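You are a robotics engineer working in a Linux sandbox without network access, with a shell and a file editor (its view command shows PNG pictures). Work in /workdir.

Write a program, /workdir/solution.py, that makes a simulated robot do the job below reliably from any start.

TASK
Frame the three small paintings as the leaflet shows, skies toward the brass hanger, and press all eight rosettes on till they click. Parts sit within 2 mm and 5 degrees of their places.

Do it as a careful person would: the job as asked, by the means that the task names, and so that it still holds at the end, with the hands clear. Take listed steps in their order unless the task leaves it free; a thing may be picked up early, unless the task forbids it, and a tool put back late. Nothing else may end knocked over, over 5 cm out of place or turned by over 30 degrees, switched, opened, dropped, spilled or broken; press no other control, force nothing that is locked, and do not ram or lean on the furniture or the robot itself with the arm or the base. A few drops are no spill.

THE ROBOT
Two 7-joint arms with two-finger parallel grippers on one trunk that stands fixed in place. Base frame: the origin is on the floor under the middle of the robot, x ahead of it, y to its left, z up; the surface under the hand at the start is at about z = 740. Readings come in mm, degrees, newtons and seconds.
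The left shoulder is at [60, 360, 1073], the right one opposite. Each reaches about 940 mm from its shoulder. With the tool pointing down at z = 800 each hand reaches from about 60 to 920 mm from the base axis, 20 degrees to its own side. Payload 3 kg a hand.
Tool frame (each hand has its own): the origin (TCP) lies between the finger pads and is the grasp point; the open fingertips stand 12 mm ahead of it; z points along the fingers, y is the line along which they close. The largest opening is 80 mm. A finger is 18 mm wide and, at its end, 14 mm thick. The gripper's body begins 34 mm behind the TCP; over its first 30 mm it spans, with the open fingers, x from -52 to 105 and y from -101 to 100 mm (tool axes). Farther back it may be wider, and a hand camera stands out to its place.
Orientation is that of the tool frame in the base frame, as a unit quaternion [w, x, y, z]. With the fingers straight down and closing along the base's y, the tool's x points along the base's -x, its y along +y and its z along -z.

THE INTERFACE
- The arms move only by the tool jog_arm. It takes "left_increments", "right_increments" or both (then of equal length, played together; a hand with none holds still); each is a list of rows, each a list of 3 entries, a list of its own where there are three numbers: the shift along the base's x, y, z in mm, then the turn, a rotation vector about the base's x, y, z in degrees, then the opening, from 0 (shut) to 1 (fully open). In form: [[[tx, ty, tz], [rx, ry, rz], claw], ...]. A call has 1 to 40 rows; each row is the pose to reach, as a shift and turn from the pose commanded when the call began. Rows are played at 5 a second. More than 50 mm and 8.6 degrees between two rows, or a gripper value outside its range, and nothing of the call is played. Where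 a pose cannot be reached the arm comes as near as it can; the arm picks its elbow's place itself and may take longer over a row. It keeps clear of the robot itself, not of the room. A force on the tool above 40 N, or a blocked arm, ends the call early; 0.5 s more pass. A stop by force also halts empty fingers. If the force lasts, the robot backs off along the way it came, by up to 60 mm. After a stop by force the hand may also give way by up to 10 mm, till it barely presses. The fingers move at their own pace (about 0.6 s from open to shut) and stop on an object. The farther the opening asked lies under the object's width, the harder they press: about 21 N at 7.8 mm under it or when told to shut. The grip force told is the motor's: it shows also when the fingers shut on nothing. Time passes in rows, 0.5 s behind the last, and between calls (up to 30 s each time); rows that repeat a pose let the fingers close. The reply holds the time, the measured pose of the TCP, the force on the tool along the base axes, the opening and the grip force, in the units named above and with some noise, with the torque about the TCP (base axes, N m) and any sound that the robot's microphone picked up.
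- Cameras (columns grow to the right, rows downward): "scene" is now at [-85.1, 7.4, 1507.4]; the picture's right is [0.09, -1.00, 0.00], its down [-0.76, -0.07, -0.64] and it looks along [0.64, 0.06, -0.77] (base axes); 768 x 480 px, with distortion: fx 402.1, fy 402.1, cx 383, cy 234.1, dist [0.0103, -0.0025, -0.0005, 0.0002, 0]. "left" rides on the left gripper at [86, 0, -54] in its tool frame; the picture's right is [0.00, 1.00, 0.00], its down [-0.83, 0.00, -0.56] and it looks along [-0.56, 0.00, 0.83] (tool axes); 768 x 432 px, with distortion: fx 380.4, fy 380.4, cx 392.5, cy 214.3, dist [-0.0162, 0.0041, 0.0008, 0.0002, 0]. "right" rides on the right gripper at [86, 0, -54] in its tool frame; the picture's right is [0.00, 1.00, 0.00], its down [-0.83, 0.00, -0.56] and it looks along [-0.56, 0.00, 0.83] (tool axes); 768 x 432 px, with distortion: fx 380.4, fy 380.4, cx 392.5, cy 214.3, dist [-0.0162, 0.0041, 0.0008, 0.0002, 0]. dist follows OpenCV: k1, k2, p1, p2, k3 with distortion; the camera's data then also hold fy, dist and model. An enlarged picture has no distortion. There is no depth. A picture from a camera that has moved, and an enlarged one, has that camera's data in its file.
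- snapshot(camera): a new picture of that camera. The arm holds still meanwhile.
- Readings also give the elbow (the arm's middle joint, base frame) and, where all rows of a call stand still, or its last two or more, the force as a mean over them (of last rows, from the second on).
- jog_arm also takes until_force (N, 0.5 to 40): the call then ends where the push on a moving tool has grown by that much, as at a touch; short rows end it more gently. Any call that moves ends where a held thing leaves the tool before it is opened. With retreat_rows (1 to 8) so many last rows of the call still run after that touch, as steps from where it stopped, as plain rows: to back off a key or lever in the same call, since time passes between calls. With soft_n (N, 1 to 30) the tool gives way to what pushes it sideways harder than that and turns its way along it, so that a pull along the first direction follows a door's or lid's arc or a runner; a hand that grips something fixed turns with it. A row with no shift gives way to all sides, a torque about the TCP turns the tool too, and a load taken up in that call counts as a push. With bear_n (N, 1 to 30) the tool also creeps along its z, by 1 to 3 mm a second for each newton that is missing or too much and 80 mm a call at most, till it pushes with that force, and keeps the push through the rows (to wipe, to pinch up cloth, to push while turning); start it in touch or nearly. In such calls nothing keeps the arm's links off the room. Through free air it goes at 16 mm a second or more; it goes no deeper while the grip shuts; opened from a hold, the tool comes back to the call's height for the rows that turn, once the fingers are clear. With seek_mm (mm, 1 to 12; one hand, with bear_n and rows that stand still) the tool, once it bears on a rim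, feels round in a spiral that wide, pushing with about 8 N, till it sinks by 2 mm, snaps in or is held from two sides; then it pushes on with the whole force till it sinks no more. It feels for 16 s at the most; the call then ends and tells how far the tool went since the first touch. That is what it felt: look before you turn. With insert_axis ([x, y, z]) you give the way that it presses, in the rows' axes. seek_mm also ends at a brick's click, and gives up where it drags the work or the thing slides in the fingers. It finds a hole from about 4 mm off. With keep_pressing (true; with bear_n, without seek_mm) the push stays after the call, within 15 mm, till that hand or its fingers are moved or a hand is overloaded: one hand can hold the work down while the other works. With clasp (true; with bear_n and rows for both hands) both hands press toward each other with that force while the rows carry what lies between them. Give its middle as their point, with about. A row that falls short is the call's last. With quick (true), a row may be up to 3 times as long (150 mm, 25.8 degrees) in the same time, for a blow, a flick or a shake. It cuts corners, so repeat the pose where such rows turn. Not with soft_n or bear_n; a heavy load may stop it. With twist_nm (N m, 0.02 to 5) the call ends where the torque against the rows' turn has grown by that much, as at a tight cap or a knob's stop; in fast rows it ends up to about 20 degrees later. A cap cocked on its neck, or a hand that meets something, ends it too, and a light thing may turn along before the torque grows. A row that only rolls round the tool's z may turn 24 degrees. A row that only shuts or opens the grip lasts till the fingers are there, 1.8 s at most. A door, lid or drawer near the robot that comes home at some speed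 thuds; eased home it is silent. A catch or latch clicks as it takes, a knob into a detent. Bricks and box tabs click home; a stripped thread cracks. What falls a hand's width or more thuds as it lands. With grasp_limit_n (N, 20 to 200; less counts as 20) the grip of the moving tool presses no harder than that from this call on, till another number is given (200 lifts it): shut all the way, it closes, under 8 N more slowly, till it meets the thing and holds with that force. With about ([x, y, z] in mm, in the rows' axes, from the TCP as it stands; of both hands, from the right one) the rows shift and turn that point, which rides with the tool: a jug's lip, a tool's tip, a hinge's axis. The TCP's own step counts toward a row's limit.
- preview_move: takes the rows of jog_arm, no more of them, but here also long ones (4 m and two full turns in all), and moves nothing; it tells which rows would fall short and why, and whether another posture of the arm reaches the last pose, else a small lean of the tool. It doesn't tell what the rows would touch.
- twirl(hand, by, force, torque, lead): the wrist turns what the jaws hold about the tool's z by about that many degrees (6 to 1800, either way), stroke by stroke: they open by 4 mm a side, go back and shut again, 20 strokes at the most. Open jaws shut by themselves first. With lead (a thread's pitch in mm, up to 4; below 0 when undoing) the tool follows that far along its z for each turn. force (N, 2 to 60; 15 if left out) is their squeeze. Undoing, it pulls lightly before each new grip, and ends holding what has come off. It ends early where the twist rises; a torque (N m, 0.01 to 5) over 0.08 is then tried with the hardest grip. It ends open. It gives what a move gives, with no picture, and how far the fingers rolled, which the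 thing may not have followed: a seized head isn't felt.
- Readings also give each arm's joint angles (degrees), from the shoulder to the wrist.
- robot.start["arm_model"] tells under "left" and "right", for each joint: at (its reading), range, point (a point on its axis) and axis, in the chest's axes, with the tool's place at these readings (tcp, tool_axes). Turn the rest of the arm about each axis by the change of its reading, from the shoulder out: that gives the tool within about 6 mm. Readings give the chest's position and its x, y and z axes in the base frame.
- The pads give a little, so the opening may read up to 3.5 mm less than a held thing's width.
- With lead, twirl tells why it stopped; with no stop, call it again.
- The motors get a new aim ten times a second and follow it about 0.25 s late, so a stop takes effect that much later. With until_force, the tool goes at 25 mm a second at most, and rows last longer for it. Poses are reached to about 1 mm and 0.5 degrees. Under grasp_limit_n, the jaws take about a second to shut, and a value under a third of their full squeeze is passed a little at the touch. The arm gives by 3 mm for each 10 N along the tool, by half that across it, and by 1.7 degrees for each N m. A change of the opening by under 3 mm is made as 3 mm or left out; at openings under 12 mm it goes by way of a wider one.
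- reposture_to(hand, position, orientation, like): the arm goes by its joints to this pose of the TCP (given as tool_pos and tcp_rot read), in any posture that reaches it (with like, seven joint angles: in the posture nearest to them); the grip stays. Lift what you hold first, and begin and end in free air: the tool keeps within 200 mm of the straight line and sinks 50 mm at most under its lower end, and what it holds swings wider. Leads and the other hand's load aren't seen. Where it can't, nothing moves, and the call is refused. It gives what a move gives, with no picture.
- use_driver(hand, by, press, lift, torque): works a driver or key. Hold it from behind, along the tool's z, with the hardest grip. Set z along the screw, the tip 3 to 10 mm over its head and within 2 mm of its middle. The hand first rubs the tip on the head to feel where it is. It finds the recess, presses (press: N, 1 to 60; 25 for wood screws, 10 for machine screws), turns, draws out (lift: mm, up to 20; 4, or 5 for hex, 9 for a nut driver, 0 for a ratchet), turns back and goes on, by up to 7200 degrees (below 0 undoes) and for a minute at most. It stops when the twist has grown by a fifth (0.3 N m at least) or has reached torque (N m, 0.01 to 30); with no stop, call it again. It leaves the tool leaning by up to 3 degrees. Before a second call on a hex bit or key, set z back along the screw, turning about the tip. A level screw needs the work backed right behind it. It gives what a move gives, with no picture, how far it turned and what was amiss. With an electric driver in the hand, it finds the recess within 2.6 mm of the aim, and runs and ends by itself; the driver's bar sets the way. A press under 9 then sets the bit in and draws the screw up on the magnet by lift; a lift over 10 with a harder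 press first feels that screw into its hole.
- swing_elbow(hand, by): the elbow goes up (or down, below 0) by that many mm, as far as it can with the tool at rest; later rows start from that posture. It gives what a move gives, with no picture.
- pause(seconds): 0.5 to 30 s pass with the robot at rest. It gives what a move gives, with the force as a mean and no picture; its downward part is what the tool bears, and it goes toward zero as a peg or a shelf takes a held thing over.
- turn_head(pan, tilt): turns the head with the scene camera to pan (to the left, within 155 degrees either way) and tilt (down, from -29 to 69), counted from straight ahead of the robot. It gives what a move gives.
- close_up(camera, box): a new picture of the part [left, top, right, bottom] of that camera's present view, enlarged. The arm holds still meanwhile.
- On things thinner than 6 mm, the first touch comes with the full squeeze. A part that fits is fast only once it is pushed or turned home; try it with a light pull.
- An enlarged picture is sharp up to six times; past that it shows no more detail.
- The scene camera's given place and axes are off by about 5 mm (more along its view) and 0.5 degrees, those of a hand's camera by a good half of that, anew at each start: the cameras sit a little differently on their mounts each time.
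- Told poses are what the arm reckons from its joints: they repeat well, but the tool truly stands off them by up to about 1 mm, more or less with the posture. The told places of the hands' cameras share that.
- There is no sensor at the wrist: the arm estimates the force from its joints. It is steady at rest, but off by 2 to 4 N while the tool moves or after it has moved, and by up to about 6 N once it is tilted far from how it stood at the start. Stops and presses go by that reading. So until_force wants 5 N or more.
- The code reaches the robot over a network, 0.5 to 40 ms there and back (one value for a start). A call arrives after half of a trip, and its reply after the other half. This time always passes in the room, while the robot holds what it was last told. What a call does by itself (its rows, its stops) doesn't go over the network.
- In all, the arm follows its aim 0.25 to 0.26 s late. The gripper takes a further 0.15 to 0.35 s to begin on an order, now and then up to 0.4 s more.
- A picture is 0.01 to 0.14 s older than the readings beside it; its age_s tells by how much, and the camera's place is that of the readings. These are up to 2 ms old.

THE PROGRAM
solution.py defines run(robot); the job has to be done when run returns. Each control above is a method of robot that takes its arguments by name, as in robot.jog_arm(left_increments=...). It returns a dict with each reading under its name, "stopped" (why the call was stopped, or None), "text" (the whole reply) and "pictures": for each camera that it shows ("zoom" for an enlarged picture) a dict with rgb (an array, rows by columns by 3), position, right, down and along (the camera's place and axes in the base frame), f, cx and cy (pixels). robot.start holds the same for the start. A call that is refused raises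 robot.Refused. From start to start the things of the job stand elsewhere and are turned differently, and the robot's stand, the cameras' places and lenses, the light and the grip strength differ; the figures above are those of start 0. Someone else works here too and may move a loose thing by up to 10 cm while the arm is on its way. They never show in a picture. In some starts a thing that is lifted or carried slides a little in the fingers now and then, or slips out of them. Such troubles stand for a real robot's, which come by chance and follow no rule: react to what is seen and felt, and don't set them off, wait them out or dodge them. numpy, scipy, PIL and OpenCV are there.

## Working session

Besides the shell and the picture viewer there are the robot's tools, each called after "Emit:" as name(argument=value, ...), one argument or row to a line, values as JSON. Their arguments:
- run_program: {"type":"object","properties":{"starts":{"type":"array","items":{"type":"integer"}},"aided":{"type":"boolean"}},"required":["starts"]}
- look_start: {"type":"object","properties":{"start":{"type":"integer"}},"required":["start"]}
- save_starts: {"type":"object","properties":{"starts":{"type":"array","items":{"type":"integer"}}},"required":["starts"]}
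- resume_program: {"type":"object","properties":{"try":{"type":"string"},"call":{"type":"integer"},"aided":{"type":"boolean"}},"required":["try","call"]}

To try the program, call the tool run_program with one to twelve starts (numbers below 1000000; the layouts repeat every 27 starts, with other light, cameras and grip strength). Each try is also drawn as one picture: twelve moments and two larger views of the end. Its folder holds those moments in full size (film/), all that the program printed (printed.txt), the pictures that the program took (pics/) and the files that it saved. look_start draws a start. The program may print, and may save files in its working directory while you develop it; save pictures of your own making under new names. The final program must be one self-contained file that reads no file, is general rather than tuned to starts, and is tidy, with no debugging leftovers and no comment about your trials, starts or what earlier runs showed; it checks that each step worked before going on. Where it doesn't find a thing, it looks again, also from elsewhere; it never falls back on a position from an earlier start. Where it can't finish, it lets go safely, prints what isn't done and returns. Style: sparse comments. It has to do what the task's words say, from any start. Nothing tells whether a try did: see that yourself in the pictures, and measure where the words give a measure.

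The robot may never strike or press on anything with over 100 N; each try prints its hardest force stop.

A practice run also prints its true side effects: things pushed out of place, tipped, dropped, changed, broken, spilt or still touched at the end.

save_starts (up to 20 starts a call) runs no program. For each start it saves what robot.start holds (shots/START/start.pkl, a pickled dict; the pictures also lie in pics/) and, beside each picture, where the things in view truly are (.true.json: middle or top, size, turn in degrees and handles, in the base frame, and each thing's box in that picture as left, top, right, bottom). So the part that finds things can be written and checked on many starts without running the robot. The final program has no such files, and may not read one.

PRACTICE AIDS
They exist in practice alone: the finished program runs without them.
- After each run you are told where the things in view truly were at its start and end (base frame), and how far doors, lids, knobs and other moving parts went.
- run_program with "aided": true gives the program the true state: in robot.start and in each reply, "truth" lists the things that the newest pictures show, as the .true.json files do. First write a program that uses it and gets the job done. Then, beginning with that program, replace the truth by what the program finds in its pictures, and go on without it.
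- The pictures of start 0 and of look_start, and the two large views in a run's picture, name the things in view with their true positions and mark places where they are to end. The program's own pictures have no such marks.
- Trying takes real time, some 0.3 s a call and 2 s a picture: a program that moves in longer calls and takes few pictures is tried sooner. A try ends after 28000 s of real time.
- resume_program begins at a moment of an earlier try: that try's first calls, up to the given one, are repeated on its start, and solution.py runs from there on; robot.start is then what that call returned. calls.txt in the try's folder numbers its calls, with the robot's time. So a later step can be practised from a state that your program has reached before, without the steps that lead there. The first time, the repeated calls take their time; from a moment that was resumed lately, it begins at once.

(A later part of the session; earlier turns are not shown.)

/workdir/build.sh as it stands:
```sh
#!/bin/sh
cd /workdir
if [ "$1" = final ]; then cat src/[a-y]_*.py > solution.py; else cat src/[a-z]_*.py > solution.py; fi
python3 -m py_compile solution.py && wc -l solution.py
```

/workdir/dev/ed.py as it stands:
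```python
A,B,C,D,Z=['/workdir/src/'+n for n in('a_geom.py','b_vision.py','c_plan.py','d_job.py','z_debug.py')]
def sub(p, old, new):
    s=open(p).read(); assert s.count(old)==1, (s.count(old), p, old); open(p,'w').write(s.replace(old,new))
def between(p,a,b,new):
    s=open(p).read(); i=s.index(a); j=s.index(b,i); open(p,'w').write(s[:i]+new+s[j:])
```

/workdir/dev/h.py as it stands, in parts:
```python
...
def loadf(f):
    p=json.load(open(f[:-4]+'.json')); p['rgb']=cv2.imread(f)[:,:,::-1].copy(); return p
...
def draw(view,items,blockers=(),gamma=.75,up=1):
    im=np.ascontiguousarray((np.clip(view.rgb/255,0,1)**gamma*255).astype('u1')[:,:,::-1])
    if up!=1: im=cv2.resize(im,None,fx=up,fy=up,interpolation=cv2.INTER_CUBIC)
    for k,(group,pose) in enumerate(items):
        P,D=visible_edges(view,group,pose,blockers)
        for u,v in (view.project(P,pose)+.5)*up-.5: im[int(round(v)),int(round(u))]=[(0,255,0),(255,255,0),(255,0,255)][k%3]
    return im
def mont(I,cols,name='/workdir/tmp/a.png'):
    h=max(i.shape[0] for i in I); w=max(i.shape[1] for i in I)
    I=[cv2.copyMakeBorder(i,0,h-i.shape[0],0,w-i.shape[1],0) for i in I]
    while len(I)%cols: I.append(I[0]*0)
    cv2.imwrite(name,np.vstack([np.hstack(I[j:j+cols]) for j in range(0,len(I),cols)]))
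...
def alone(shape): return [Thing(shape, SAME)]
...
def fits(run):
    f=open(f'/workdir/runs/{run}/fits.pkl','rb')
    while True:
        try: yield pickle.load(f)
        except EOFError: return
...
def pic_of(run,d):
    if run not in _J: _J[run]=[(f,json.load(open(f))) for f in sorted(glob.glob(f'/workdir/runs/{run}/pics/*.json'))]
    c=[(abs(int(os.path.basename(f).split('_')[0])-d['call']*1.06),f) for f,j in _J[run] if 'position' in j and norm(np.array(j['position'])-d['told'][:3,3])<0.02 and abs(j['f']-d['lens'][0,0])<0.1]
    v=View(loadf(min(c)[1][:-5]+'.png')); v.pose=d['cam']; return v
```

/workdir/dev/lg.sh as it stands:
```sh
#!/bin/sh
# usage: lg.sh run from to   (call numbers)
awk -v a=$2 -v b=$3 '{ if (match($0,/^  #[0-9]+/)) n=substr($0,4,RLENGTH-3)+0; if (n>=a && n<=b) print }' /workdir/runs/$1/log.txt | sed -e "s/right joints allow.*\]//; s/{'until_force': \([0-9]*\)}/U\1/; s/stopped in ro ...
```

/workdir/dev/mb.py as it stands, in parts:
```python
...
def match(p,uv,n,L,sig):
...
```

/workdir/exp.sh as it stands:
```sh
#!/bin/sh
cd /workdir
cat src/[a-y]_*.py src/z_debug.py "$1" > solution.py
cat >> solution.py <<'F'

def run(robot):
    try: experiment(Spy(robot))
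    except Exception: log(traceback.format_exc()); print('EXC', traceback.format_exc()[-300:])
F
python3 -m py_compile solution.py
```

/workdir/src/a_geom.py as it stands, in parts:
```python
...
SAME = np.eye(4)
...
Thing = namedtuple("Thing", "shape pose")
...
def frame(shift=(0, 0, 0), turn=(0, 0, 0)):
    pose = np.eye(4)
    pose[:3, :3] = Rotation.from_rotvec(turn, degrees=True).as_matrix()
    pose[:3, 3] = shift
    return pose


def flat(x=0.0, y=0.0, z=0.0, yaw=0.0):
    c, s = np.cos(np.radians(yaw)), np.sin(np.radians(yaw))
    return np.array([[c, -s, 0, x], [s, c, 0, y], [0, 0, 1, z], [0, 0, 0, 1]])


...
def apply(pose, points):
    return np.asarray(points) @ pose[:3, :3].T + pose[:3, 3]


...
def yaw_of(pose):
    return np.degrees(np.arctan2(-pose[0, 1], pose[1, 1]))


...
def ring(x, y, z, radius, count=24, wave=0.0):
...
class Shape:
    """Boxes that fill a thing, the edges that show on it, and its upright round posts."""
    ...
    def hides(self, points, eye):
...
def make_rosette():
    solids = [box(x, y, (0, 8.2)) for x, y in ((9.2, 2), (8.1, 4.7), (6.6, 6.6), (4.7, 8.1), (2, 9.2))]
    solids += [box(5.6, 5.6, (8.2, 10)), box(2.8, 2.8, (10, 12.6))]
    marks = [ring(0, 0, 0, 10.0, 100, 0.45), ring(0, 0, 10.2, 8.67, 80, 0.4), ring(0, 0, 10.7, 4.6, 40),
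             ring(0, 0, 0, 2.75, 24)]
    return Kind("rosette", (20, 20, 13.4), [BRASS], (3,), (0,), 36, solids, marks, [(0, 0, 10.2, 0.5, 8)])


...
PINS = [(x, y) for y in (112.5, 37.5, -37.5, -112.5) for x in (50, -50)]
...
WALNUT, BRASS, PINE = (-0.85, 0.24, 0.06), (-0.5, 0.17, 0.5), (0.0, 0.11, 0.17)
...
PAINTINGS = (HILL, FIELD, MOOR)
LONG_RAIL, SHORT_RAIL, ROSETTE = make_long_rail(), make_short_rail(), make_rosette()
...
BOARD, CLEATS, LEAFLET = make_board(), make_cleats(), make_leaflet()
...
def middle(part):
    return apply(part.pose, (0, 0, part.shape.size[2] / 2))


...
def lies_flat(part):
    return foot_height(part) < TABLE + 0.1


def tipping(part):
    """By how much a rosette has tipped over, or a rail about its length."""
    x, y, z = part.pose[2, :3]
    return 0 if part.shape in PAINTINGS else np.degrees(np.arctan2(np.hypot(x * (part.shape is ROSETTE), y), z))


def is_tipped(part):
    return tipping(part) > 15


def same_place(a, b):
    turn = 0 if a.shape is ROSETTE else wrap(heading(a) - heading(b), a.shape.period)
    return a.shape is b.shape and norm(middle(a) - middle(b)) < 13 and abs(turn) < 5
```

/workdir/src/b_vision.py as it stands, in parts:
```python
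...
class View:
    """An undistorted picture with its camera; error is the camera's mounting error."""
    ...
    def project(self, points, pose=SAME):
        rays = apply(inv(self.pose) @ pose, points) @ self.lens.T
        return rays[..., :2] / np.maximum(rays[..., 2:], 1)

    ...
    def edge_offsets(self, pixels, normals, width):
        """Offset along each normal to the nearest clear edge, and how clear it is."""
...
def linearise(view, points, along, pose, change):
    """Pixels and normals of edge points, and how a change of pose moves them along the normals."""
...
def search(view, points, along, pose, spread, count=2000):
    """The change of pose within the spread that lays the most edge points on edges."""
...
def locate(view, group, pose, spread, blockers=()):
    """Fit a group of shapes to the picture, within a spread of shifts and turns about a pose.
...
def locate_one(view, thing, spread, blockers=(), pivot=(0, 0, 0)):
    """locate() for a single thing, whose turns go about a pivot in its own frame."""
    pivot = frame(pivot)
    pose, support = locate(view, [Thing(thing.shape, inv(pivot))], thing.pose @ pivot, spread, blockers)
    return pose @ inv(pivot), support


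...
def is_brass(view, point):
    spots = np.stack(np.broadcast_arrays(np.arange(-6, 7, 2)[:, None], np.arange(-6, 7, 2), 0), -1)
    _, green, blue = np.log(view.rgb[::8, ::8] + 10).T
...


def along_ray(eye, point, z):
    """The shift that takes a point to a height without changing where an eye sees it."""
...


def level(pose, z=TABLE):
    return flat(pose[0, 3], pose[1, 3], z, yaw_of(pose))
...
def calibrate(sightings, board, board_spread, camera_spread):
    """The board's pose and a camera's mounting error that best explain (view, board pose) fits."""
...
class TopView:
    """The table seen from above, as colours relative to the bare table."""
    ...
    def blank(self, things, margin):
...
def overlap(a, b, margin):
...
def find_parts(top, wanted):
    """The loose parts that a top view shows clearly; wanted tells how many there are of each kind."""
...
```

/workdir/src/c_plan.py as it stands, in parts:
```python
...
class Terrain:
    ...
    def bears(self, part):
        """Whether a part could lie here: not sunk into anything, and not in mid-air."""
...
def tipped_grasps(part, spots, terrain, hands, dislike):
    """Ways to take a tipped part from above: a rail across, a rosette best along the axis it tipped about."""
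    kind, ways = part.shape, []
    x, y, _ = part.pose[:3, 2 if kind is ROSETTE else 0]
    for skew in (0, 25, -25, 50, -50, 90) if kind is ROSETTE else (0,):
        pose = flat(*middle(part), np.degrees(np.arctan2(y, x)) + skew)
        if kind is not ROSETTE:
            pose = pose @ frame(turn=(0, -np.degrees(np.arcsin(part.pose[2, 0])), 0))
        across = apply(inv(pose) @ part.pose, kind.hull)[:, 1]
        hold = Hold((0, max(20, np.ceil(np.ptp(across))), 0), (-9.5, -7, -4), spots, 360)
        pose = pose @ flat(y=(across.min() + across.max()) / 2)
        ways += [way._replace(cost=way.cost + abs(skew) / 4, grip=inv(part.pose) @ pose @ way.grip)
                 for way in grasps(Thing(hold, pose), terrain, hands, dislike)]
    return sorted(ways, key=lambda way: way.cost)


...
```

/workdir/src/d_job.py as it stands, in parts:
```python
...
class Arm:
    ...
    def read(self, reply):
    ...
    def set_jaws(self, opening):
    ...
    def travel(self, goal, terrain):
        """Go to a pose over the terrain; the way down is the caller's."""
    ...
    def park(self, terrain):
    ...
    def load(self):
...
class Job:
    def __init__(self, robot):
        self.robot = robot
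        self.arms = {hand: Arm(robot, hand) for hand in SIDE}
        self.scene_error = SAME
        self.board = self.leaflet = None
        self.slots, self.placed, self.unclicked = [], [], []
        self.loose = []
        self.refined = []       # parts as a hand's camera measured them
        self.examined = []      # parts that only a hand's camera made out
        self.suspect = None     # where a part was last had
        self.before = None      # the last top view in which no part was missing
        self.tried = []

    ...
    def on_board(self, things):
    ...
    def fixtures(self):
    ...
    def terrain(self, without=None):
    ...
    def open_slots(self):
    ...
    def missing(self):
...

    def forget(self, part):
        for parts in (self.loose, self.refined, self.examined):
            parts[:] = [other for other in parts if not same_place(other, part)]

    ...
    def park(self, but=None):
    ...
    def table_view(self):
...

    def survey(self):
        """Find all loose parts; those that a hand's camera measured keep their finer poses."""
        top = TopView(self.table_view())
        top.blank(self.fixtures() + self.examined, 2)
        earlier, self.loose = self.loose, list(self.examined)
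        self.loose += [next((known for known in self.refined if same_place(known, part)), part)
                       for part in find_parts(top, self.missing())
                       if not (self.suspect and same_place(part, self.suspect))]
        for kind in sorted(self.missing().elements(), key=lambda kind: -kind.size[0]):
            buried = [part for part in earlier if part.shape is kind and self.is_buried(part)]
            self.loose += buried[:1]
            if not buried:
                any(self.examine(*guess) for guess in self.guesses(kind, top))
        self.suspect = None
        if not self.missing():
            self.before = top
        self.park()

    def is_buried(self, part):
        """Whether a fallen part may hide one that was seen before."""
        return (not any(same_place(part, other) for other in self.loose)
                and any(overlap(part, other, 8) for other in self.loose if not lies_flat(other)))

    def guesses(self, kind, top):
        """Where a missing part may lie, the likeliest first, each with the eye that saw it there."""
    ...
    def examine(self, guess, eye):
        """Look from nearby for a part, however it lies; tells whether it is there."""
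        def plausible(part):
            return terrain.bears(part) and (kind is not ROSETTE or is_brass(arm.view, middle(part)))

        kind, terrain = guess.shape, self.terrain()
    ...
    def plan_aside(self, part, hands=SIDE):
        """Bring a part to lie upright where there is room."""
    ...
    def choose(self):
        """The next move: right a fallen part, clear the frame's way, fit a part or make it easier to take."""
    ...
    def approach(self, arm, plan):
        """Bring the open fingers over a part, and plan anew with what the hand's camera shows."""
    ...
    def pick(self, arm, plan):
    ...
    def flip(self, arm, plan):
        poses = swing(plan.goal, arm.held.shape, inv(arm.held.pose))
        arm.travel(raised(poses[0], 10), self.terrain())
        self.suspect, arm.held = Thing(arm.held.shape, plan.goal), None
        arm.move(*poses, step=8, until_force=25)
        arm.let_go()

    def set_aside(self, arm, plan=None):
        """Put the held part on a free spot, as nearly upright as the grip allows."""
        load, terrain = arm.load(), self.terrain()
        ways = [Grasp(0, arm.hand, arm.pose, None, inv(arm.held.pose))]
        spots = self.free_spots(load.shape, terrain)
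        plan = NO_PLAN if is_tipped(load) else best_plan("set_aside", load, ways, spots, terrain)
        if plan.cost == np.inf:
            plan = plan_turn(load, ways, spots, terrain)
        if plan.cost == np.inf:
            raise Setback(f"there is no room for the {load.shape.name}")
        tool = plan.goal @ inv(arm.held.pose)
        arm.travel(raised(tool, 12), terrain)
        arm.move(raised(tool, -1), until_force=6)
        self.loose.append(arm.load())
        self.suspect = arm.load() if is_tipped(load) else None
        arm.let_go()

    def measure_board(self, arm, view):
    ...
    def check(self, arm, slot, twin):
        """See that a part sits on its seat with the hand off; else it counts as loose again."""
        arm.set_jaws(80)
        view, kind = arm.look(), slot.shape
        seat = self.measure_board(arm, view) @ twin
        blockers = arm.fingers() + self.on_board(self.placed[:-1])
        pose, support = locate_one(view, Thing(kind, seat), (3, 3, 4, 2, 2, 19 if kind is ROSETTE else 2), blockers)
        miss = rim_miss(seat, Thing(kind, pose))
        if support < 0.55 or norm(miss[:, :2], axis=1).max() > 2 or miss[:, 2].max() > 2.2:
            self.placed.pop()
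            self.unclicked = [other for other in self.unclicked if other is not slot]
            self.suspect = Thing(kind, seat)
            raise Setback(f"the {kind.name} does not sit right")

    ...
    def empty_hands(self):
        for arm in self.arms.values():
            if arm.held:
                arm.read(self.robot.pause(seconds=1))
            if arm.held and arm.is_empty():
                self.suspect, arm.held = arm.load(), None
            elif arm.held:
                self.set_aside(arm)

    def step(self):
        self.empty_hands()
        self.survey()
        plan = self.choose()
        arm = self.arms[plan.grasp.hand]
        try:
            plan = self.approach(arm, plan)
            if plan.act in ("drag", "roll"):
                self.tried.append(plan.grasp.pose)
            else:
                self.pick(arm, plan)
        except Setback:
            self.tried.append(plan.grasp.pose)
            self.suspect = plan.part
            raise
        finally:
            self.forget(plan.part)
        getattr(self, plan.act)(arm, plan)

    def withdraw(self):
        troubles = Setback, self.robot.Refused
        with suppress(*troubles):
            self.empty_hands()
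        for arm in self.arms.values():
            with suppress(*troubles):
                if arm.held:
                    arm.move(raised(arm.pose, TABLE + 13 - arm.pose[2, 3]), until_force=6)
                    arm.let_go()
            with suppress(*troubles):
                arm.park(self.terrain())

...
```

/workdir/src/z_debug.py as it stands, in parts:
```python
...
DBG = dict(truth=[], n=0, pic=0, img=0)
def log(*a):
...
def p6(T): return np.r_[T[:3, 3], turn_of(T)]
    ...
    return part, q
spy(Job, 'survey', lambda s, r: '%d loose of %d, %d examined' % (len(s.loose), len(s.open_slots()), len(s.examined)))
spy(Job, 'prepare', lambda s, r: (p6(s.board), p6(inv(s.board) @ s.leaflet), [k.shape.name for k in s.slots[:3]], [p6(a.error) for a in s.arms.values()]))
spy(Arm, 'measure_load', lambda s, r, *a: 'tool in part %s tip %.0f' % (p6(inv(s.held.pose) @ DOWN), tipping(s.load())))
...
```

```bash
cd /workdir; cat > dev/ev.sh <<'E'
#!/bin/sh
# events: ev.sh run from to
awk -v a=$2 -v b=$3 '{ if (match($0,/^  #[0-9]+/)) n=substr($0,4,RLENGTH-3)+0; if (n>=a && n<=b) print n, $0 }' /workdir/runs/$1/log.txt | grep -E "INJECT|SETBACK|^[0-9]+ examine|^[0-9]+ approach|likeliest" | grep -v "approach FIT" | sed 's/  */ /g; s/([0-9.]*s)//; s/truth/T/; s/\(\.[0-9]\)[0-9]/\1/g' | cut -c1-${4:-170}
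E
chmod +x dev/ev.sh; dev/ev.sh 019_start7 590 1270 | grep -v likeliest; echo; dev/ev.sh 019_start2 590 1156 | grep -v likeliest
```

```text
593 INJECTED DROP rosette [708.5, 290.7, 798.4]
594 SETBACK the rosette slipped out of the fingers
602 examine rosette guess [708. 253. 746.7 0. ] -> rosette at [ 684.5 246.5 760.4 -127.7] tip 145 foot 31.7 T [684.0, 248.0, 762.0] yaw -112.0 tilt 145 z [749.0, 775.0] 
612 approach DRAG rosette at [ 683.6 249.9 758.7 -127.5] tip 145 foot 30.0 -> [-14.0 -5.1] cost 22.2 right tool [ 674.6 257.5 779.3 -128.3] open 0 grip [ 43.0 29.6 -123.7
626 examine rosette guess [700. 249. 746.7 0. ] -> rosette at [679.9 244.3 760.2 132.0] tip 145 foot 33.1 T [679.0, 245.0, 762.0] yaw -101.0 tilt 145 z [749.0, 775.0] 
636 approach DRAG rosette at [677.4 245.6 758.6 132.0] tip 145 foot 31.6 -> [-14.7 2.5] cost 18.9 left tool [680.2 254.3 778.8 179.2] open 0 grip [-53.4 -4.7 170.0] 
650 examine rosette guess [708. 257. 746.7 0. ] -> rosette at [686.5 248.6 760.2 -75.2] tip 146 foot 32.2 T [685.0, 250.0, 762.0] yaw -90.0 tilt 146 z [750.0, 774.0] 
660 approach DRAG rosette at [684.7 251.7 759.9 -74.1 ] tip 146 foot 31.9 -> [-10.5 -10.6] cost 23.9 right tool [ 675.9 258.9 780.7 -128.2] open 0 grip [ 42.9 29.6 -123.6
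674 examine rosette guess [704. 249. 746.7 0. ] -> rosette at [680.8 243.7 760.6 143.7] tip 144 foot 33.5 T [680.0, 245.0, 762.0] yaw -89.0 tilt 145 z [749.0, 775.0] 
684 approach DRAG rosette at [679.0 246.9 760.3 143.7] tip 144 foot 33.2 -> [-34.8 3.0] cost 20.8 right tool [ 677.2 258.3 782.6 -154.8] open 0 grip [ 40.6 27.0 -152.0] 
697 examine rosette guess [696. 253. 746.7 0. ] -> rosette at [677.8 245.7 761.7 144.6] tip 145 foot 34.4 T [678.0, 247.0, 762.0] yaw -81.0 tilt 146 z [749.0, 776.0] 
707 approach DRAG rosette at [678.7 244.9 761.3 143.8] tip 144 foot 34.3 -> [-34.4 6.0] cost 15.0 left tool [686.5 249.6 780.5 0.4] open 0 grip [ 1.5 -20.9 0.1] 
719 examine rosette guess [704. 261. 746.7 0. ] -> rosette at [684.7 253.4 760.7 -45.5] tip 145 foot 34.2 T [684.0, 254.0, 762.0] yaw -61.0 tilt 145 z [749.0, 775.0] 
729 approach DRAG rosette at [682.8 255.8 760.7 -44.9] tip 144 foot 34.2 -> [-10.5 -10.6] cost 21.6 right tool [ 681.0 267.8 783.3 -154.6] open 0 grip [ 40.5 27.0 -151.8]
742 examine rosette guess [696. 253. 746.7 0. ] -> rosette at [677.9 248.7 761.4 134.0] tip 144 foot 32.8 T [678.0, 250.0, 762.0] yaw -61.0 tilt 145 z [749.0, 775.0] 
752 approach DRAG rosette at [676.5 251.7 759.3 133.2] tip 145 foot 30.7 -> [-14.0 -5.2] cost 22.8 right tool [ 669.3 260.1 781.5 -126.1] open 0 grip [ 28.0 33.3 -125.3] 
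776 examine rosette guess [ 616. -279. 746.7 0. ] -> rosette at [ 605.9 -278.6 746.7 -16. ] tip 0 foot 0.0 T [652.0, -198.0, 747.0] yaw 124.0 tilt 0 z [740.0, 753.0] 
822 examine rosette guess [828. 45. 746.7 0. ] -> rosette at [815.2 47.4 746.7 62.1] tip 0 foot 0.0 T [815.0, 49.0, 747.0] yaw 117.0 tilt 0 z [740.0, 753.0] 
840 INJECTED DROP rosette [607.7, 219.1, 798.1]
841 SETBACK the rosette slipped out of the fingers
849 examine rosette guess [632. 177. 746.7 0. ] -> rosette at [609.1 168.9 772.1 -1.3] tip 1 foot 25.7 T [609.0, 170.0, 774.0] yaw 53.0 tilt 0 z [767.0, 780.0] 
854 examine rosette guess [607.9 218.4 814.5 -1.1] -> False T [609.0, 170.0, 774.0] yaw 53.0 tilt 0 z [767.0, 780.0] 
874 approach SET_ASIDE rosette at [607.2 169.6 774.1 -0.7] tip 1 foot 27.6 -> [530. 175.] cost 0.4 left tool [607.5 169.2 782.4 -54.7] open 36 grip [ 0. 15. 0.] 
1025 examine rosette guess [ 664. -423. 746.7 0. ] -> False T [836.0, -133.0, 747.0] yaw -177.0 tilt 0 z [740.0, 753.0] 
1045 INJECTED DROP rosette [706.5, 67.0, 800.0]
1046 SETBACK the rosette slipped out of the fingers
1055 examine rosette guess [736. 57. 746.7 0. ] -> rosette at [ 714.5 54.2 771.9 -107.7] tip 1 foot 25.3 T [714.0, 56.0, 774.0] yaw 163.0 tilt 0 z [767.0, 780.0] 
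1058 examine rosette guess [707.9 67.7 814.9 -0.4] -> rosette at [709.6 55.7 777.4 -18.8] tip 28 foot 37.9 T [714.0, 56.0, 774.0] yaw 163.0 tilt 0 z [767.0, 780.0] 
1065 SETBACK the rosette does not lie as it seemed to
1072 examine rosette guess [709.6 55.7 777.4 -18.8] -> rosette at [ 714.1 54.0 772.9 -107.4] tip 1 foot 26.4 T [714.0, 56.0, 774.0] yaw 163.0 tilt 0 z [767.0, 780.0] 
1078 examine rosette guess [709.6 55.7 777.4 -18.8] -> False T [714.0, 56.0, 774.0] yaw 163.0 tilt 0 z [767.0, 780.0] 
1098 approach SET_ASIDE rosette at [ 713.2 54.3 772.8 -108.5] tip 1 foot 26.3 -> [530. 175.] cost 0.4 left tool [714.1 53.5 781.1 -36.5] open 36 grip [ 0. 15. 0.] 
1115 examine rosette guess [736. 61. 746.7 0. ] -> False T [815.0, 49.0, 747.0] yaw 117.0 tilt 0 z [740.0, 753.0] 
1180 examine rosette guess [736. 61. 746.7 0. ] -> False T [815.0, 49.0, 747.0] yaw 117.0 tilt 0 z [740.0, 753.0] 
1191 examine rosette guess [ 664. -423. 746.7 0. ] -> False T [610.0, 67.0, 774.0] yaw 142.0 tilt 0 z [767.0, 781.0] 
1235 examine rosette guess [736. 61. 746.7 0. ] -> False T [710.0, 142.0, 774.0] yaw 162.0 tilt 0 z [767.0, 781.0] 
1249 SETBACK there is no rosette within reach
1255 examine rosette guess [736. 61. 746.7 0. ] -> False T [710.0, 142.0, 774.0] yaw 162.0 tilt 0 z [767.0, 781.0] 
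1270 SETBACK there is no rosette within reach

594 INJECTED DROP rosette [689.9, 79.1, 796.7]
595 SETBACK the rosette slipped out of the fingers
603 examine rosette guess [660. 53. 746.7 0. ] -> rosette at [ 649.4 50.5 759.4 -155.6] tip 2 foot 13.2 T [647.0, 52.0, 762.0] yaw -138.0 tilt 0 z [755.0, 768.0] 
613 approach SET_ASIDE rosette at [ 647.9 50.3 761.1 -156.5] tip 1 foot 14.6 -> [530. -25.] cost 3.5 right tool [650.0 51.4 769.4 95.4] open 28 grip [ 0. 15. 0.] 
615 SETBACK the fingers met something beside the rosette
622 examine rosette guess [ 647.9 50.3 761.1 -156.5] -> rosette at [648.4 50.8 760.6 167.8] tip 1 foot 14.1 T [647.0, 52.0, 762.0] yaw -138.0 tilt 0 z [755.0, 768.0] 
632 approach SET_ASIDE rosette at [647.7 50.7 759.9 167.6] tip 0 foot 13.3 -> [530. -25.] cost 4.7 right tool [650.1 51.5 769.6 95.6] open 28 grip [ 0. 16.3 10. ] 
634 SETBACK the fingers met something beside the rosette
641 examine rosette guess [647.7 50.7 759.9 167.6] -> rosette at [648.7 50.9 760.3 131.9] tip 1 foot 13.8 T [647.0, 52.0, 762.0] yaw -138.0 tilt 0 z [755.0, 768.0] 
651 approach SET_ASIDE rosette at [647.9 50.7 761.2 131.9] tip 3 foot 15.0 -> [530. -25.] cost 3.5 left tool [650.8 49.8 769.4 -84.0] open 28 grip [ 0. 15. 0.] 
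653 SETBACK the fingers met something beside the rosette
660 examine rosette guess [647.9 50.7 761.2 131.9] -> rosette at [ 649.7 50.4 759.2 -156.1 ] tip 2 foot 12.9 T [647.0, 52.0, 762.0] yaw -138.0 tilt 0 z [755.0, 768.0] 
670 approach SET_ASIDE rosette at [ 647.9 51.1 759.9 -156.4] tip 1 foot 13.4 -> [530. -25.] cost 4.7 right tool [651.7 51.3 769.5 59.5] open 28 grip [ 0. 16.3 10. ] 
779 INJECTED DROP rosette [660.6, -123.1, 794.5]
780 SETBACK the rosette slipped out of the fingers
789 examine rosette guess [ 676. -155. 746.7 0. ] -> rosette at [ 673.4 -155.1 752.3 0.2] tip 6 foot 6.8 T [672.0, -154.0, 755.0] yaw 126.0 tilt 6 z [746.0, 763.0] 
799 approach DRAG rosette at [ 674.2 -155.6 752.9 1.1] tip 6 foot 7.4 -> [-74.4 -50.5] cost 15.6 left tool [ 675.3 -170.0 774.5 -30.4] open 0 grip [-13.7 -16.1 -28.6] 
812 examine rosette guess [ 668. -159. 746.7 0. ] -> rosette at [ 668.2 -157.5 751.6 -3.9] tip 0 foot 5.0 T [667.0, -157.0, 754.0] yaw 122.0 tilt 0 z [747.0, 760.0] 
822 approach DRAG rosette at [ 668.6 -156.9 751.7 -3.3] tip 1 foot 5.3 -> [-74.3 -50.7 ] cost 15.2 left tool [ 677.0 -169.4 773.2 -3.2] open 0 grip [-13.4 -16.1 -1.3] 
835 examine rosette guess [ 660. -159. 746.7 0. ] -> rosette at [ 660.8 -158.4 751.3 -12.5] tip 0 foot 4.7 T [659.0, -157.0, 754.0] yaw 114.0 tilt 0 z [747.0, 760.0] 
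845 SETBACK the rosette is not where it was
853 examine rosette guess [ 660.8 -158.4 751.3 -12.5] -> rosette at [ 660.5 -158.3 751.3 -12.4] tip 0 foot 4.6 T [659.0, -157.0, 754.0] yaw 114.0 tilt 0 z [747.0, 760.0] 
863 SETBACK the rosette is not where it was
872 examine rosette guess [ 660.5 -158.3 751.3 -12.4] -> rosette at [ 660.3 -158.6 751.3 -156.4] tip 0 foot 4.7 T [659.0, -157.0, 754.0] yaw 114.0 tilt 0 z [747.0, 760.0]
882 SETBACK the rosette is not where it was
891 examine rosette guess [ 660.3 -158.6 751.3 -156.4] -> rosette at [ 660.4 -158.4 746.7 -156.4] tip 0 foot 0.0 T [659.0, -157.0, 754.0] yaw 114.0 tilt 0 z [747.0, 760.0
944 INJECTED DROP rosette [709.3, 17.1, 798.9]
945 SETBACK the rosette slipped out of the fingers
953 examine rosette guess [736. 25. 746.7 0. ] -> rosette at [ 708.6 24.2 776.3 -145.7] tip 31 foot 37.1 T [707.0, 25.0, 778.0] yaw -13.0 tilt 30 z [765.0, 791.0] 
963 approach SET_ASIDE rosette at [ 708.0 24.2 777.6 -144.3] tip 31 foot 38.3 -> [530. -25.] cost 2.1 left tool [707.6 24.1 780.1 -67.4] open 36 grip [ 0.3 8.8 31.3] 
979 examine rosette guess [532. -27. 746.7 0. ] -> rosette at [533.7 -24.4 746.7 15.4] tip 0 foot 0.0 T [534.0, -24.0, 747.0] yaw -111.0 tilt 0 z [740.0, 753.0] 
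1082 approach SET_ASIDE rosette at [815.0 -32.4 746.7 4.4] tip 0 foot 0.0 -> [530. -25.] cost 6.3 right tool [ 815.1 -32.6 757.6 -175.5] open 36 grip [ 0. 17.6 25. ] 
1131 approach DRAG rosette at [ 660.6 -164.3 746.7 -155.5] tip 0 foot 0.0 -> [-74.6 -50.2] cost 16.4 left tool [ 670.3 -172.2 764.0 -72.0] open 0 grip [ -2.5 -7.0 -72.0] 
1155 SETBACK there is no rosette within reach
```

```bash
cd /workdir && sh dev/lg.sh 019_start7 752 826 150 | grep -vE "jog_|fit[0-9]+ (meas|check|sight)|^measure_load|^sight" | head -50; for d in runs/01[89]*; do echo $d $(grep -c INJECT $d/log.txt) $(grep -c "SETBACK.*slipped" $d/log.txt); done
```

```text
 fit229 approach rosette q 0.81 d [-0.6 -0.21 -1.57 0.31 0.58 -0.18] at [673.38 247.91 765.99 -46.29] truth [678.0, 250.0, 762.0] yaw -61.0 tilt 145 z
approach DRAG rosette at [676.55 251.76 759.35 133.27] tip 145 foot 30.7 -> [-14.05 -5.26] cost 22.8 right tool [ 669.34 260.15 781.57 -126.12] open 0
 #763 repo r n1 0 -> [350.0, -649.9, 1000.2] w 79.6 F [0.1, 0.4, 0.1] t 1389.9 
 fit230 likeliest #777 q 0.78 rosette at [ 606.73 -278.62 744.79 -15.37] tip 1 foot -1.8 2.8s
 fit231 likeliest #778 q 0.75 rosette at [ 606.97 -278.45 744.55 -16. ] tip 0 foot -2.1 1.2s
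examine rosette guess [ 616. -279. 746.7 0. ] -> rosette at [ 605.97 -278.64 746.7 -16. ] tip 0 foot 0.0 truth [652.0, -198.0, 747.0] yaw 124.0 tilt 0
survey 7 loose of 7, 1 examined (47.7s)
choose FIT rosette at [622.35 -44.23 746.7 -17.48] tip 0 foot 0.0 -> [ 50. 112.5] cost -1.1 left tool [622.35 -44.23 755. 0.52] open 36 grip [ 0. 15. 
 fit232 inspect rosette q 0.85 d [ 1.77 0.07 -0.27 0.01 -0.03 0.67] at [624.07 -44.7 739.73 -16.82] truth [624.0, -44.0, 747.0] yaw 110.0 tilt 0 z [74
 fit233 approach rosette q 0.82 d [-0.08 -0.36 -0.48 0.03 0.06 -0.65] at [623.7 -45.02 739.52 -17.47] truth [624.0, -44.0, 747.0] yaw 110.0 tilt 0 z [
approach FIT rosette at [623.88 -44.7 746.7 -16.82] tip 0 foot 0.0 -> [ 50. 112.5] cost 0.0 left tool [623.23 -44.88 755. -16.82] open 36 grip [ 0. 15
 #806 repo l n1 0 -> [349.6, 650.4, 1000.1] w 80.0 F [-0.3, 1.6, 2.0] t 1470.8 
 fit239 likeliest #823 q 0.63 rosette at [817.91 47.83 741.13 71.24] tip 143 foot 14.5 2.5s
 fit240 likeliest #824 q 0.67 rosette at [816.69 46.99 744.86 62.15] tip 0 foot -1.8 0.9s
examine rosette guess [828. 45. 746.7 0. ] -> rosette at [815.2 47.43 746.7 62.15] tip 0 foot 0.0 truth [815.0, 49.0, 747.0] yaw 117.0 tilt 0 z [740.0
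runs/018_start1 7 7
runs/018_start7 6 8
runs/019_start2 9 9
runs/019_start7 9 9
runs/019_start9 10 9
```

```bash
cd /workdir && grep -E "^choose|^survey|SETBACK|INJECT" runs/019_start7/log.txt | sed -n '/INJECTED DROP rosette/,$p' | sed 's/  */ /g' | cut -c1-90 | head -62
```

```text
INJECTED DROP rosette [607.9, 292.0, 802.0]
SETBACK the rosette slipped out of the fingers
survey 8 loose of 8, 1 examined (21.6s)
choose SET_ASIDE rosette at [600.95 283.54 771.91 108.1 ] tip 0 foot 25.3 -> [505. 175.] c
survey 8 loose of 8, 0 examined (9.5s)
choose FIT rosette at [528.34 124.77 746.7 -0.08] tip 0 foot 0.0 -> [-50. 112.5] cost -0.9
survey 7 loose of 7, 0 examined (8.3s)
choose FIT rosette at [505. 176.5 746.7 -17.91] tip 0 foot 0.0 -> [ 50. 112.5] cost -0.9 l
INJECTED DROP rosette [708.5, 290.7, 798.4]
SETBACK the rosette slipped out of the fingers
survey 7 loose of 7, 1 examined (24.1s)
choose DRAG rosette at [ 684.56 246.59 760.42 -127.74] tip 145 foot 31.7 -> [-34.86 3.09] 
survey 7 loose of 7, 1 examined (26.6s)
choose DRAG rosette at [679.98 244.39 760.26 132.03] tip 145 foot 33.1 -> [-14.79 2.53] co
survey 7 loose of 7, 1 examined (28.2s)
choose DRAG rosette at [686.55 248.64 760.28 -75.21] tip 146 foot 32.2 -> [-14.11 -5.1 ] c
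survey 7 loose of 7, 1 examined (26.1s)
choose DRAG rosette at [680.85 243.77 760.67 143.73] tip 144 foot 33.5 -> [-12.97 7.54] co
survey 7 loose of 7, 1 examined (26.6s)
choose DRAG rosette at [677.82 245.79 761.73 144.64] tip 145 foot 34.4 -> [-34.47 6.05] co
survey 7 loose of 7, 1 examined (21.0s)
choose DRAG rosette at [684.74 253.4 760.74 -45.54] tip 145 foot 34.2 -> [-10.57 -10.64] c
survey 7 loose of 7, 1 examined (25.4s)
choose DRAG rosette at [677.99 248.74 761.42 134.08] tip 144 foot 32.8 -> [-14.94 1.3 ] co
survey 7 loose of 7, 1 examined (47.7s)
choose FIT rosette at [622.35 -44.23 746.7 -17.48] tip 0 foot 0.0 -> [ 50. 112.5] cost -1.
survey 6 loose of 6, 2 examined (61.0s)
choose FIT rosette at [ 608. -131. 746.7 0. ] tip 0 foot 0.0 -> [-50. 37.5] cost -0.4 left
INJECTED DROP rosette [607.7, 219.1, 798.1]
SETBACK the rosette slipped out of the fingers
survey 5 loose of 6, 3 examined (62.9s)
choose SET_ASIDE rosette at [609.16 168.98 772.19 -1.39] tip 1 foot 25.7 -> [530. 175.] co
survey 5 loose of 6, 2 examined (42.0s)
choose FIT rosette at [528. 177. 746.7 0. ] tip 0 foot 0.0 -> [-50. 37.5] cost -0.7 left t
survey 4 loose of 5, 2 examined (45.1s)
choose FIT rosette at [ 651.03 -200.25 746.7 -1.5 ] tip 0 foot 0.0 -> [ -50. -112.5] cost 
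survey 3 loose of 4, 2 examined (44.8s)
choose FIT rosette at [ 605.97 -278.64 746.7 -16. ] tip 0 foot 0.0 -> [-50. -37.5] cost -0
survey 2 loose of 3, 1 examined (69.3s)
choose FIT rosette at [ 828. -131. 746.7 0. ] tip 0 foot 0.0 -> [ 50. -112.5] cost 2.4 rig
INJECTED DROP rosette [706.5, 67.0, 800.0]
SETBACK the rosette slipped out of the fingers
survey 3 loose of 3, 3 examined (34.6s)
choose SET_ASIDE rosette at [709.62 55.76 777.43 -18.86] tip 28 foot 37.9 -> [530. 178.16]
SETBACK the rosette does not lie as it seemed to
survey 2 loose of 3, 2 examined (57.6s)
choose SET_ASIDE rosette at [ 714.16 54.05 772.94 -107.41] tip 1 foot 26.4 -> [530. 175.] 
survey 2 loose of 3, 1 examined (47.8s)
choose FIT rosette at [528. 177. 746.7 0. ] tip 0 foot 0.0 -> [50. 37.5] cost -0.3 left to
survey 1 loose of 2, 1 examined (66.9s)
choose FIT rosette at [815.2 47.43 746.7 62.15] tip 0 foot 0.0 -> [ 50. -37.5] cost 3.7 le
survey 0 loose of 1, 0 examined (51.2s)
SETBACK there is no rosette within reach
survey 0 loose of 1, 0 examined (45.5s)
SETBACK there is no rosette within reach
survey 0 loose of 1, 0 examined (46.2s)
SETBACK there is no rosette within reach
survey 0 loose of 1, 0 examined (71.3s)
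SETBACK there is no rosette within reach
survey 0 loose of 1, 0 examined (54.1s)
SETBACK there is no rosette within reach
survey 0 loose of 1, 0 examined (50.7s)
```

```bash
cd /workdir && cat > dev/w1.py <<'E'
from h import *
import re
S=[]
for run in ['018_start1','019_start7','019_start9','019_start2']:
    F=list(fits(run)); t=open(f'/workdir/runs/{run}/log.txt').read()
    pics=sorted(glob.glob(f'/workdir/runs/{run}/pics/*.json'),key=lambda f:int(os.path.basename(f).split('_')[0]))
    calls=[int(l.split()[0]) for l in open(f'/workdir/runs/{run}/calls.txt') if re.search('snapshot|close_up',l)]
    pics=[p for p in pics if not os.path.basename(p).startswith('000')]
    M=dict(zip(calls,pics))
    for m in re.finditer(r'likeliest #(\d+) q ([\d.]+) rosette at \[([^\]]*)\] tip (\d+) foot (\S+)',t):
        c=int(m[1]); p=np.fromstring(m[3],sep=' ')
        if 'zoom' in M[c] and int(m[4])<4 and float(m[2])>0.74:
            z=740 if p[2]<748 else 767 if p[2]>770 else 755 if p[2]>757 else None
            if z is None: continue
            hand='left' if 'left' in M[c-1] else 'right'
            d=min((d for d in F if d['call'] in M and hand in M[d['call']]),key=lambda d:abs(d['call']-c))
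            v=View(loadf(M[c][:-5]+'.png'),inv(d['told'])@d['cam'])
            S.append((v,along_ray(v.eye,p[:3],z+6.7)@flat(p[0],p[1],p[2]-6.7,p[3])))
print(len(S),len(calls),len(pics))
pickle.dump([(v.rgb,v.pose,v.lens,p) for v,p in S],open('/workdir/tmp/ros.pkl','wb'))
def model(x):
    return [ring(0,0,0,x[0],100,x[1]),ring(0,0,x[2],x[3],80,x[4]),ring(0,0,x[5],x[6],40)]
x=np.array([10,.45,10.2,8.67,.4,10.7,4.6]); P=[p for v,p in S]
def shape(x): return Shape(ROSETTE.solids,model(x))
for it in range(5):
    P=[level(locate_one(v,Thing(shape(x),p),(1,1,.001,.001,.001,5))[0],p[2,3]) for (v,_),p in zip(S,P)]
    data=[]
    for (v,_),p in zip(S,P):
        e=shape(x).edges; eye=apply(inv(p),v.eye); keep=~ROSETTE.hides(e[:,:3],eye)
        px,n,rates,_=linearise(v,e[keep,:3],e[keep,3:],p,np.zeros(6)); off,cl=v.edge_offsets(px,n,2)
        data.append((v,p,keep,px+off[:,None]*n,n,cl))
    def res(y):
        e=shape(y[:7]).edges
        return np.concatenate([((v.project(e[k,:3],p@flat(*y[7+3*i:9+3*i],0,y[9+3*i]))-t)*n).sum(1)*cl for i,(v,p,k,t,n,cl) in enumerate(data)])
    r=least_squares(res,np.r_[x,np.zeros(3*len(S))],loss='cauchy',f_scale=.7); x=r.x[:7]; print(x,np.median(abs(r.fun)))
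sh=Shape(ROSETTE.solids,model(x),ROSETTE.posts)
print([round(locate_one(v,Thing(sh,p),(5,5,8,10,10,10))[0][2,3]-p[2,3],1) for (v,_),p in zip(S,P)])
print([round(locate_one(v,Thing(ROSETTE,p),(5,5,8,10,10,10))[0][2,3]-p[2,3],1) for (v,_),p in zip(S,P)])
I=[]
for (v,_),p in list(zip(S,P))[:6]:
    u,w=(v.project((0,0,6),p)*2).astype(int); I.append(draw(v,[(alone(sh),p)],up=2)[max(0,w-200):w+200,max(0,u-200):u+200])
mont(I,3)
E
cd dev && python3 w1.py
```

```text
15 432 432
[ 9.87  0.4   9.82  8.59  0.37 10.59  4.48] 0.27052999926659116
[ 9.85  0.4   9.84  8.58  0.38 10.6   4.46] 0.25336206399529715
[ 9.84  0.4   9.85  8.58  0.38 10.6   4.46] 0.25848017459731254
[ 9.84  0.4   9.86  8.58  0.38 10.6   4.46] 0.2578011795658174
[ 9.84  0.4   9.86  8.58  0.38 10.6   4.46] 0.26013381904763455
[np.float64(0.0), np.float64(0.3), np.float64(-0.0), np.float64(0.7), np.float64(0.3), np.float64(-0.5), np.float64(-0.3), np.float64(0.1), np.float64(0.2), np.float64(-0.3), np.float64(-0.1), np.float64(-0.1), np.float64(-0.1), np.float64(-0.1), np.float64(0.1)]
[np.float64(-2.8), np.float64(-2.6), np.float64(-2.8), np.float64(-1.9), np.float64(-2.2), np.float64(-3.3), np.float64(-3.2), np.float64(-2.8), np.float64(-2.5), np.float64(-3.3), np.float64(-2.8), np.float64(-2.5), np.float64(-2.7), np.float64(-2.6), np.float64(-2.6)]
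```

```bash
cd /workdir && python3 - <<'E'
import sys; sys.path.insert(0,'dev')
from ed import *
sub(A,'''ring(0, 0, 0, 10.0, 100, 0.45), ring(0, 0, 10.2, 8.67, 80, 0.4), ring(0, 0, 10.7, 4.6, 40),''','''ring(0, 0, 0, 9.84, 100, 0.4), ring(0, 0, 9.86, 8.58, 80, 0.38), ring(0, 0, 10.6, 4.46, 40),''')
sub(A,"[BRASS], (3,), (0,), 36, solids, marks, [(0, 0, 10.2, 0.5, 8)])","[BRASS], (3, 5.5), (0,), 36, solids, marks, [(0, 0, 10, 0.5, 8)])")
sub(C,"0), (-9.5, -7, -4), spots, 360)","0), (-9.5, -7, -4, -1, 2, 4, 6), spots, 360)")
between(D,'    def survey(self','    def is_buried(','''    def survey(self):
        """Find all loose parts. While one is in doubt, whatever is new is left to a hand's camera."""
        top = TopView(self.table_view())
        top.blank(self.fixtures() + self.examined, 2)
        earlier, self.loose = self.loose, list(self.examined)
        self.loose += [next((known for known in self.refined if same_place(known, part)), part)
                       for part in find_parts(top, self.missing())
                       if not self.wary or any(same_place(old, part) for old in earlier)]
        self.wary = False
        for kind in sorted(self.missing().elements(), key=lambda kind: -kind.size[0]):
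            buried = [part for part in earlier if part.shape is kind and self.is_buried(part)]
            self.loose += buried[:1]
            if not buried:
                any(self.examine(*guess) for guess in self.guesses(kind, top))
        if not self.missing():
            self.before = top
        self.park()

    def doubt(self, part):
        self.forget(part)
        self.suspect, self.wary = part, True

''')
sub(D,'''        return (not any(same_place(part, other) for other in self.loose)
                and any(overlap(part, other, 8) for other in self.loose if not lies_flat(other)))
''','''        return not self.is_known(part) and any(overlap(part, other, 8) for other in self.loose if not lies_flat(other))
''')
sub(D,'''    def forget(self, part):''','''    def is_known(self, part):
        return any(same_place(part, other) for other in self.loose + self.on_board(self.placed))

    def forget(self, part):''')
sub(D,'''            return terrain.bears(part) and (kind is not ROSETTE or is_brass(arm.view, middle(part)))
''','''            return (terrain.bears(part) and not self.is_known(part)
                    and (kind is not ROSETTE or is_brass(arm.view, middle(part))))
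''')
sub(D,'''        self.suspect = None     # where a part was last had
''','''        self.suspect = None     # the last part whose place came into doubt
        self.wary = False
''')
sub(D,'''        self.suspect, arm.held = Thing(arm.held.shape, plan.goal), None
''','''        self.doubt(Thing(arm.held.shape, plan.goal))
        arm.held = None
''')
sub(D,'''        self.loose.append(arm.load())
        self.suspect = arm.load() if is_tipped(load) else None
''','''        self.loose.append(arm.load())
        if is_tipped(arm.load()):
            self.doubt(arm.load())
''')
sub(D,"            self.suspect = Thing(kind, seat)\n","            self.doubt(Thing(kind, seat))\n")
sub(D,'''                self.suspect, arm.held = arm.load(), None
''','''                self.doubt(arm.load())
                arm.held = None
''')
between(D,'''        try:
            plan = self.approach(arm, plan)''','    def withdraw(','''        try:
            plan = self.approach(arm, plan)
            if plan.grasp.opening:
                self.pick(arm, plan)
        except Setback:
            self.tried.append(plan.grasp.pose)
            self.doubt(plan.part)
            raise
        self.forget(plan.part)
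        if not plan.grasp.opening:
            self.tried.append(plan.grasp.pose)
            self.doubt(plan.part)
        getattr(self, plan.act)(arm, plan)

''')
sub(Z,"'%d loose of %d, %d examined' % (len(s.loose), len(s.open_slots()), len(s.examined)))","'%d loose of %d, %d examined' % (len(s.loose), len(s.open_slots()), len(s.examined)))\nspy(Job, 'calibrate_head', lambda s, r: 'scene error %s' % p6(s.scene_error))")
E
./build.sh; grep -n "^prepare" runs/019_start7/log.txt runs/019_start9/log.txt | cut -c1-400; grep -n "^survey 8 loose of 8" -B1 runs/019_start7/log.txt runs/019_start9/log.txt | cut -c1-110 | head; grep -E "^5[01][0-9] " runs/019_start7/calls.txt | tr '\n' ';'
```

```text
1754 solution.py
runs/019_start7/log.txt:41:prepare (array([659.25, 181.4 , 740.  ,   0.  ,   0.  ,  -0.58]), array([206.38, -16.71,   0.  ,   0.  ,   0.  ,   0.56]), ['hill painting', 'field painting', 'moor painting'], [array([  0.36,   0.08, -11.68,  -0.02,  -0.09,  -0.09]), array([ 0.96,  1.61,  1.56, -0.16, -0.23,  0.37])]) (62.2s)
runs/019_start9/log.txt:41:prepare (array([661.31, -19.14, 740.  ,   0.  ,   0.  ,  -0.3 ]), array([214.69,   2.87,   0.  ,   0.  ,   0.  ,  -1.68]), ['hill painting', 'field painting', 'moor painting'], [array([ 0.19,  1.02, -3.99,  0.05,  0.1 ,  0.07]), array([ 0.87, -0.44, -2.4 ,  0.34, -0.06, -0.08])]) (62.9s)
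runs/019_start7/log.txt-685-  #507 repo l n1 0  -> [350.2, 649.8, 1000.0] w 80.0 F [1.4, 0.8, 1.9] t 874.6 
runs/019_start7/log.txt:686:survey 8 loose of 8, 0 examined (6.8s)
--
runs/019_start7/log.txt-714-  #533 jog_ l n23 [-248.9  362.3  139.4]  -> [350.1, 650.3, 999.5] w 79.8 F [-1.0,
runs/019_start7/log.txt:715:survey 8 loose of 8, 1 examined (21.6s)
--
runs/019_start7/log.txt-735-  #551 repo l n1 0  -> [350.2, 650.3, 999.9] w 79.8 F [-0.4, 1.3, 2.1] t 954.7 
runs/019_start7/log.txt:736:survey 8 loose of 8, 0 examined (9.5s)
--
runs/019_start9/log.txt-637-  #477 repo r n1 0  -> [350.0, -650.3, 999.8] w 79.6 F [1.0, 0.3, 0.7] t 860.2 
500 862.2 s snapshot;501 863.5 s jog_arm;502 864.6 s jog_arm;503 866.6 s jog_arm;504 866.6 s snapshot;505 867.9 s jog_arm;506 873.5 s jog_arm;507 874.6 s reposture_to;508 874.7 s close_up;509 874.7 s close_up;510 882.5 s jog_arm;511 883.2 s jog_arm;512 883.2 s snapshot;513 885.7 s jog_arm;514 886.6 s jog_arm;515 886.7 s snapshot;516 888.7 s jog_arm;517 889.8 s jog_arm;518 890.9 s jog_arm;519 891.0 s snapshot;
```

```bash
cd /workdir && cat > exp/base.py <<'E'

def resumed(robot, board, leaflet, errors, nplaced):
    robot.start['pictures'] = robot.snapshot(camera='scene')['pictures']
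    job = Job(robot)
    job.board = flat(*board); job.leaflet = job.board @ flat(*leaflet)
    for a, e in zip(job.arms.values(), errors): a.error = frame(e[:3], e[3:])
    job.slots = [Thing(kind, flat(0, y, 6)) for kind, y in zip(PAINTINGS, (75, 0, -75))]
    job.slots += [Thing(LONG_RAIL, flat(x, 0, 9, 90)) for x in (50, -50)]
    job.slots += [Thing(SHORT_RAIL, flat(0, y, 9)) for _, y in PINS[::2]]
    job.slots += [Thing(ROSETTE, flat(x, y, 27)) for x, y in PINS]
    job.placed = job.slots[:nplaced]
    view = job.table_view()
    seen, q = locate(view, [Thing(BOARD, SAME), *job.placed], job.board, (25, 25, 15, .5, .5, 2))
    _, job.scene_error = calibrate([(view, seen)], job.board, (0.01,) * 3, (4, 4, 9, 0.5, 0.5, 0.5))
    return job

def take(job, kind):
    part = min((p for p in job.loose if p.shape is kind and lies_flat(p)), key=lambda p: norm(middle(p)[:2] - (520, 0)))
    plan = job.plan_aside(part)
    arm = job.arms[plan.grasp.hand]
    plan = job.approach(arm, plan); job.pick(arm, plan); job.forget(plan.part)
    return arm

def tidy(job, n=8):
    acts = []
    for k in range(n):
        try:
            job.empty_hands(); job.survey()
            if all(lies_flat(p) for p in job.loose) and not job.missing():
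                break
            survey, job.survey = job.survey, lambda: None
            acts.append('%d' % max(tipping(p) for p in job.loose) if not job.missing() else 'missing')
            try:
                if job.missing(): continue
                plan = job.choose()
                if plan.act == 'fit': acts.append('noplan'); break
                acts.append(plan.act)
                job.step()
            finally: job.survey = survey
        except Setback as e:
            log('SETBACK', e); acts.append('!')
    else: acts.append('GAVE UP')
    log('TIDY', acts); print(DBG['n'], ' '.join(acts))
    return acts
E
cat > exp/e22.py <<'E'

def experiment(robot):
    job = resumed(robot, (659.25, 180.4, 740, -0.3), (206.38, -16.71, 0, 0.56), [[0.36, 0.08, -11.68, -0.02, -0.09, -0.09], [0.96, 1.61, 1.56, -0.16, -0.23, 0.37]], 9)
    rng = np.random.default_rng(SEED)
    job.survey()
    for k in range(12):
        try:
            arm = take(job, ROSETTE)
            bay = rng.choice([75, 0, -75])
            x, y = [(rng.choice([-1, 1]) * rng.uniform(33, 39), bay + rng.uniform(-25, 25)), (rng.uniform(-38, 38), bay + rng.choice([-1, 1]) * rng.uniform(20, 26)), (rng.uniform(-38, 38), rng.choice([-1, 1]) * rng.uniform(124, 131)), (rng.choice([-1, 1]) * rng.uniform(61, 67), bay + rng.uniform(-20, 20))][k % 4]
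            goal = job.board @ flat(x, y, 45, yaw_of(arm.load().pose))
            arm.travel(goal @ inv(arm.held.pose), job.terrain())
            log('INJECTED DROP', x, y)
            job.doubt(arm.load()); arm.held = None; arm.set_jaws(40)
        except Setback as e:
            log('SETBACK', e)
        if tidy(job)[-1:] in (['GAVE UP'], ['noplan']): break
SEED = 1
E
cat exp/base.py exp/e22.py > exp/tmp.py; ./exp.sh exp/tmp.py
```

```text
(no output)
```

Emit:
resume_program(
  try="019_start7",
  call=507,
  aided=true,
)

```text
start 7: the program ran to its end; ended at 1765 s after 349 calls; force stops 0; side effects: fr rosette0 on the floor; picture: runs/020_start7/film.png
truly, at the start (base frame, mm): small hill painting middle [389.0, -65.0, 744.0], turned -109.0 degrees; small field painting middle [495.0, -188.0, 744.0], turned -158.0 degrees; small moor painting middle [488.0, 158.0, 744.0], turned -124.0 degrees; long frame rail middle [543.0, 407.0, 749.0], turned 100.0 degrees; long frame rail middle [613.0, 510.0, 749.0], turned -90.0 degrees; short frame rail middle [737.0, 358.0, 749.0], turned 2.0 degrees; short frame rail middle [804.0, 448.0, 749.0], turned 1.0 degrees; short frame rail middle [726.0, 524.0, 749.0], turned -21.0 degrees; short frame rail middle [798.0, 632.0, 749.0], turned -174.0 degrees; brass rosette middle [624.0, -44.0, 747.0], turned 110.0 degrees; brass rosette middle [615.0, -132.0, 747.0], turned 36.0 degrees; brass rosette middle [815.0, 49.0, 747.0], turned 117.0 degrees; brass rosette middle [652.0, -198.0, 747.0], turned 124.0 degrees; brass rosette middle [559.0, 38.0, 747.0], turned 114.0 degrees; brass rosette middle [836.0, -133.0, 747.0], turned -177.0 degrees; brass rosette middle [602.0, 16.0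, 747.0], turned -143.0 degrees
truly, at the end (base frame, mm): small hill painting middle [660.0, 255.0, 750.0], turned -90.0 degrees; small field painting middle [660.0, 180.0, 750.0], turned -90.0 degrees; small moor painting middle [660.0, 104.0, 750.0], turned -90.0 degrees; long frame rail middle [710.0, 180.0, 758.0], turned 90.0 degrees; long frame rail middle [610.0, 180.0, 758.0], turned -90.0 degrees; short frame rail middle [660.0, 217.0, 758.0], turned 0.0 degrees; short frame rail middle [661.0, 67.0, 758.0], turned 0.0 degrees; short frame rail middle [660.0, 142.0, 758.0], turned 0.0 degrees; short frame rail middle [660.0, 292.0, 758.0], turned -180.0 degrees; brass rosette middle [561.0, -785.0, 10.0], turned -97.0 degrees; brass rosette middle [615.0, -132.0, 747.0], turned 36.0 degrees; brass rosette middle [815.0, 49.0, 747.0], turned 117.0 degrees; brass rosette middle [652.0, -198.0, 747.0], turned 124.0 degrees; brass rosette middle [529.0, 126.0, 747.0], turned 127.0 degrees; brass rosette middle [836.0, -133.0, 747.0], turned -177.0 degrees; brass rosette middle [529.0, 176.0, 747.0], turned -162.0 degrees
349 missing missing missing missing missing missing 144 set_aside ! missing GAVE UP
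```

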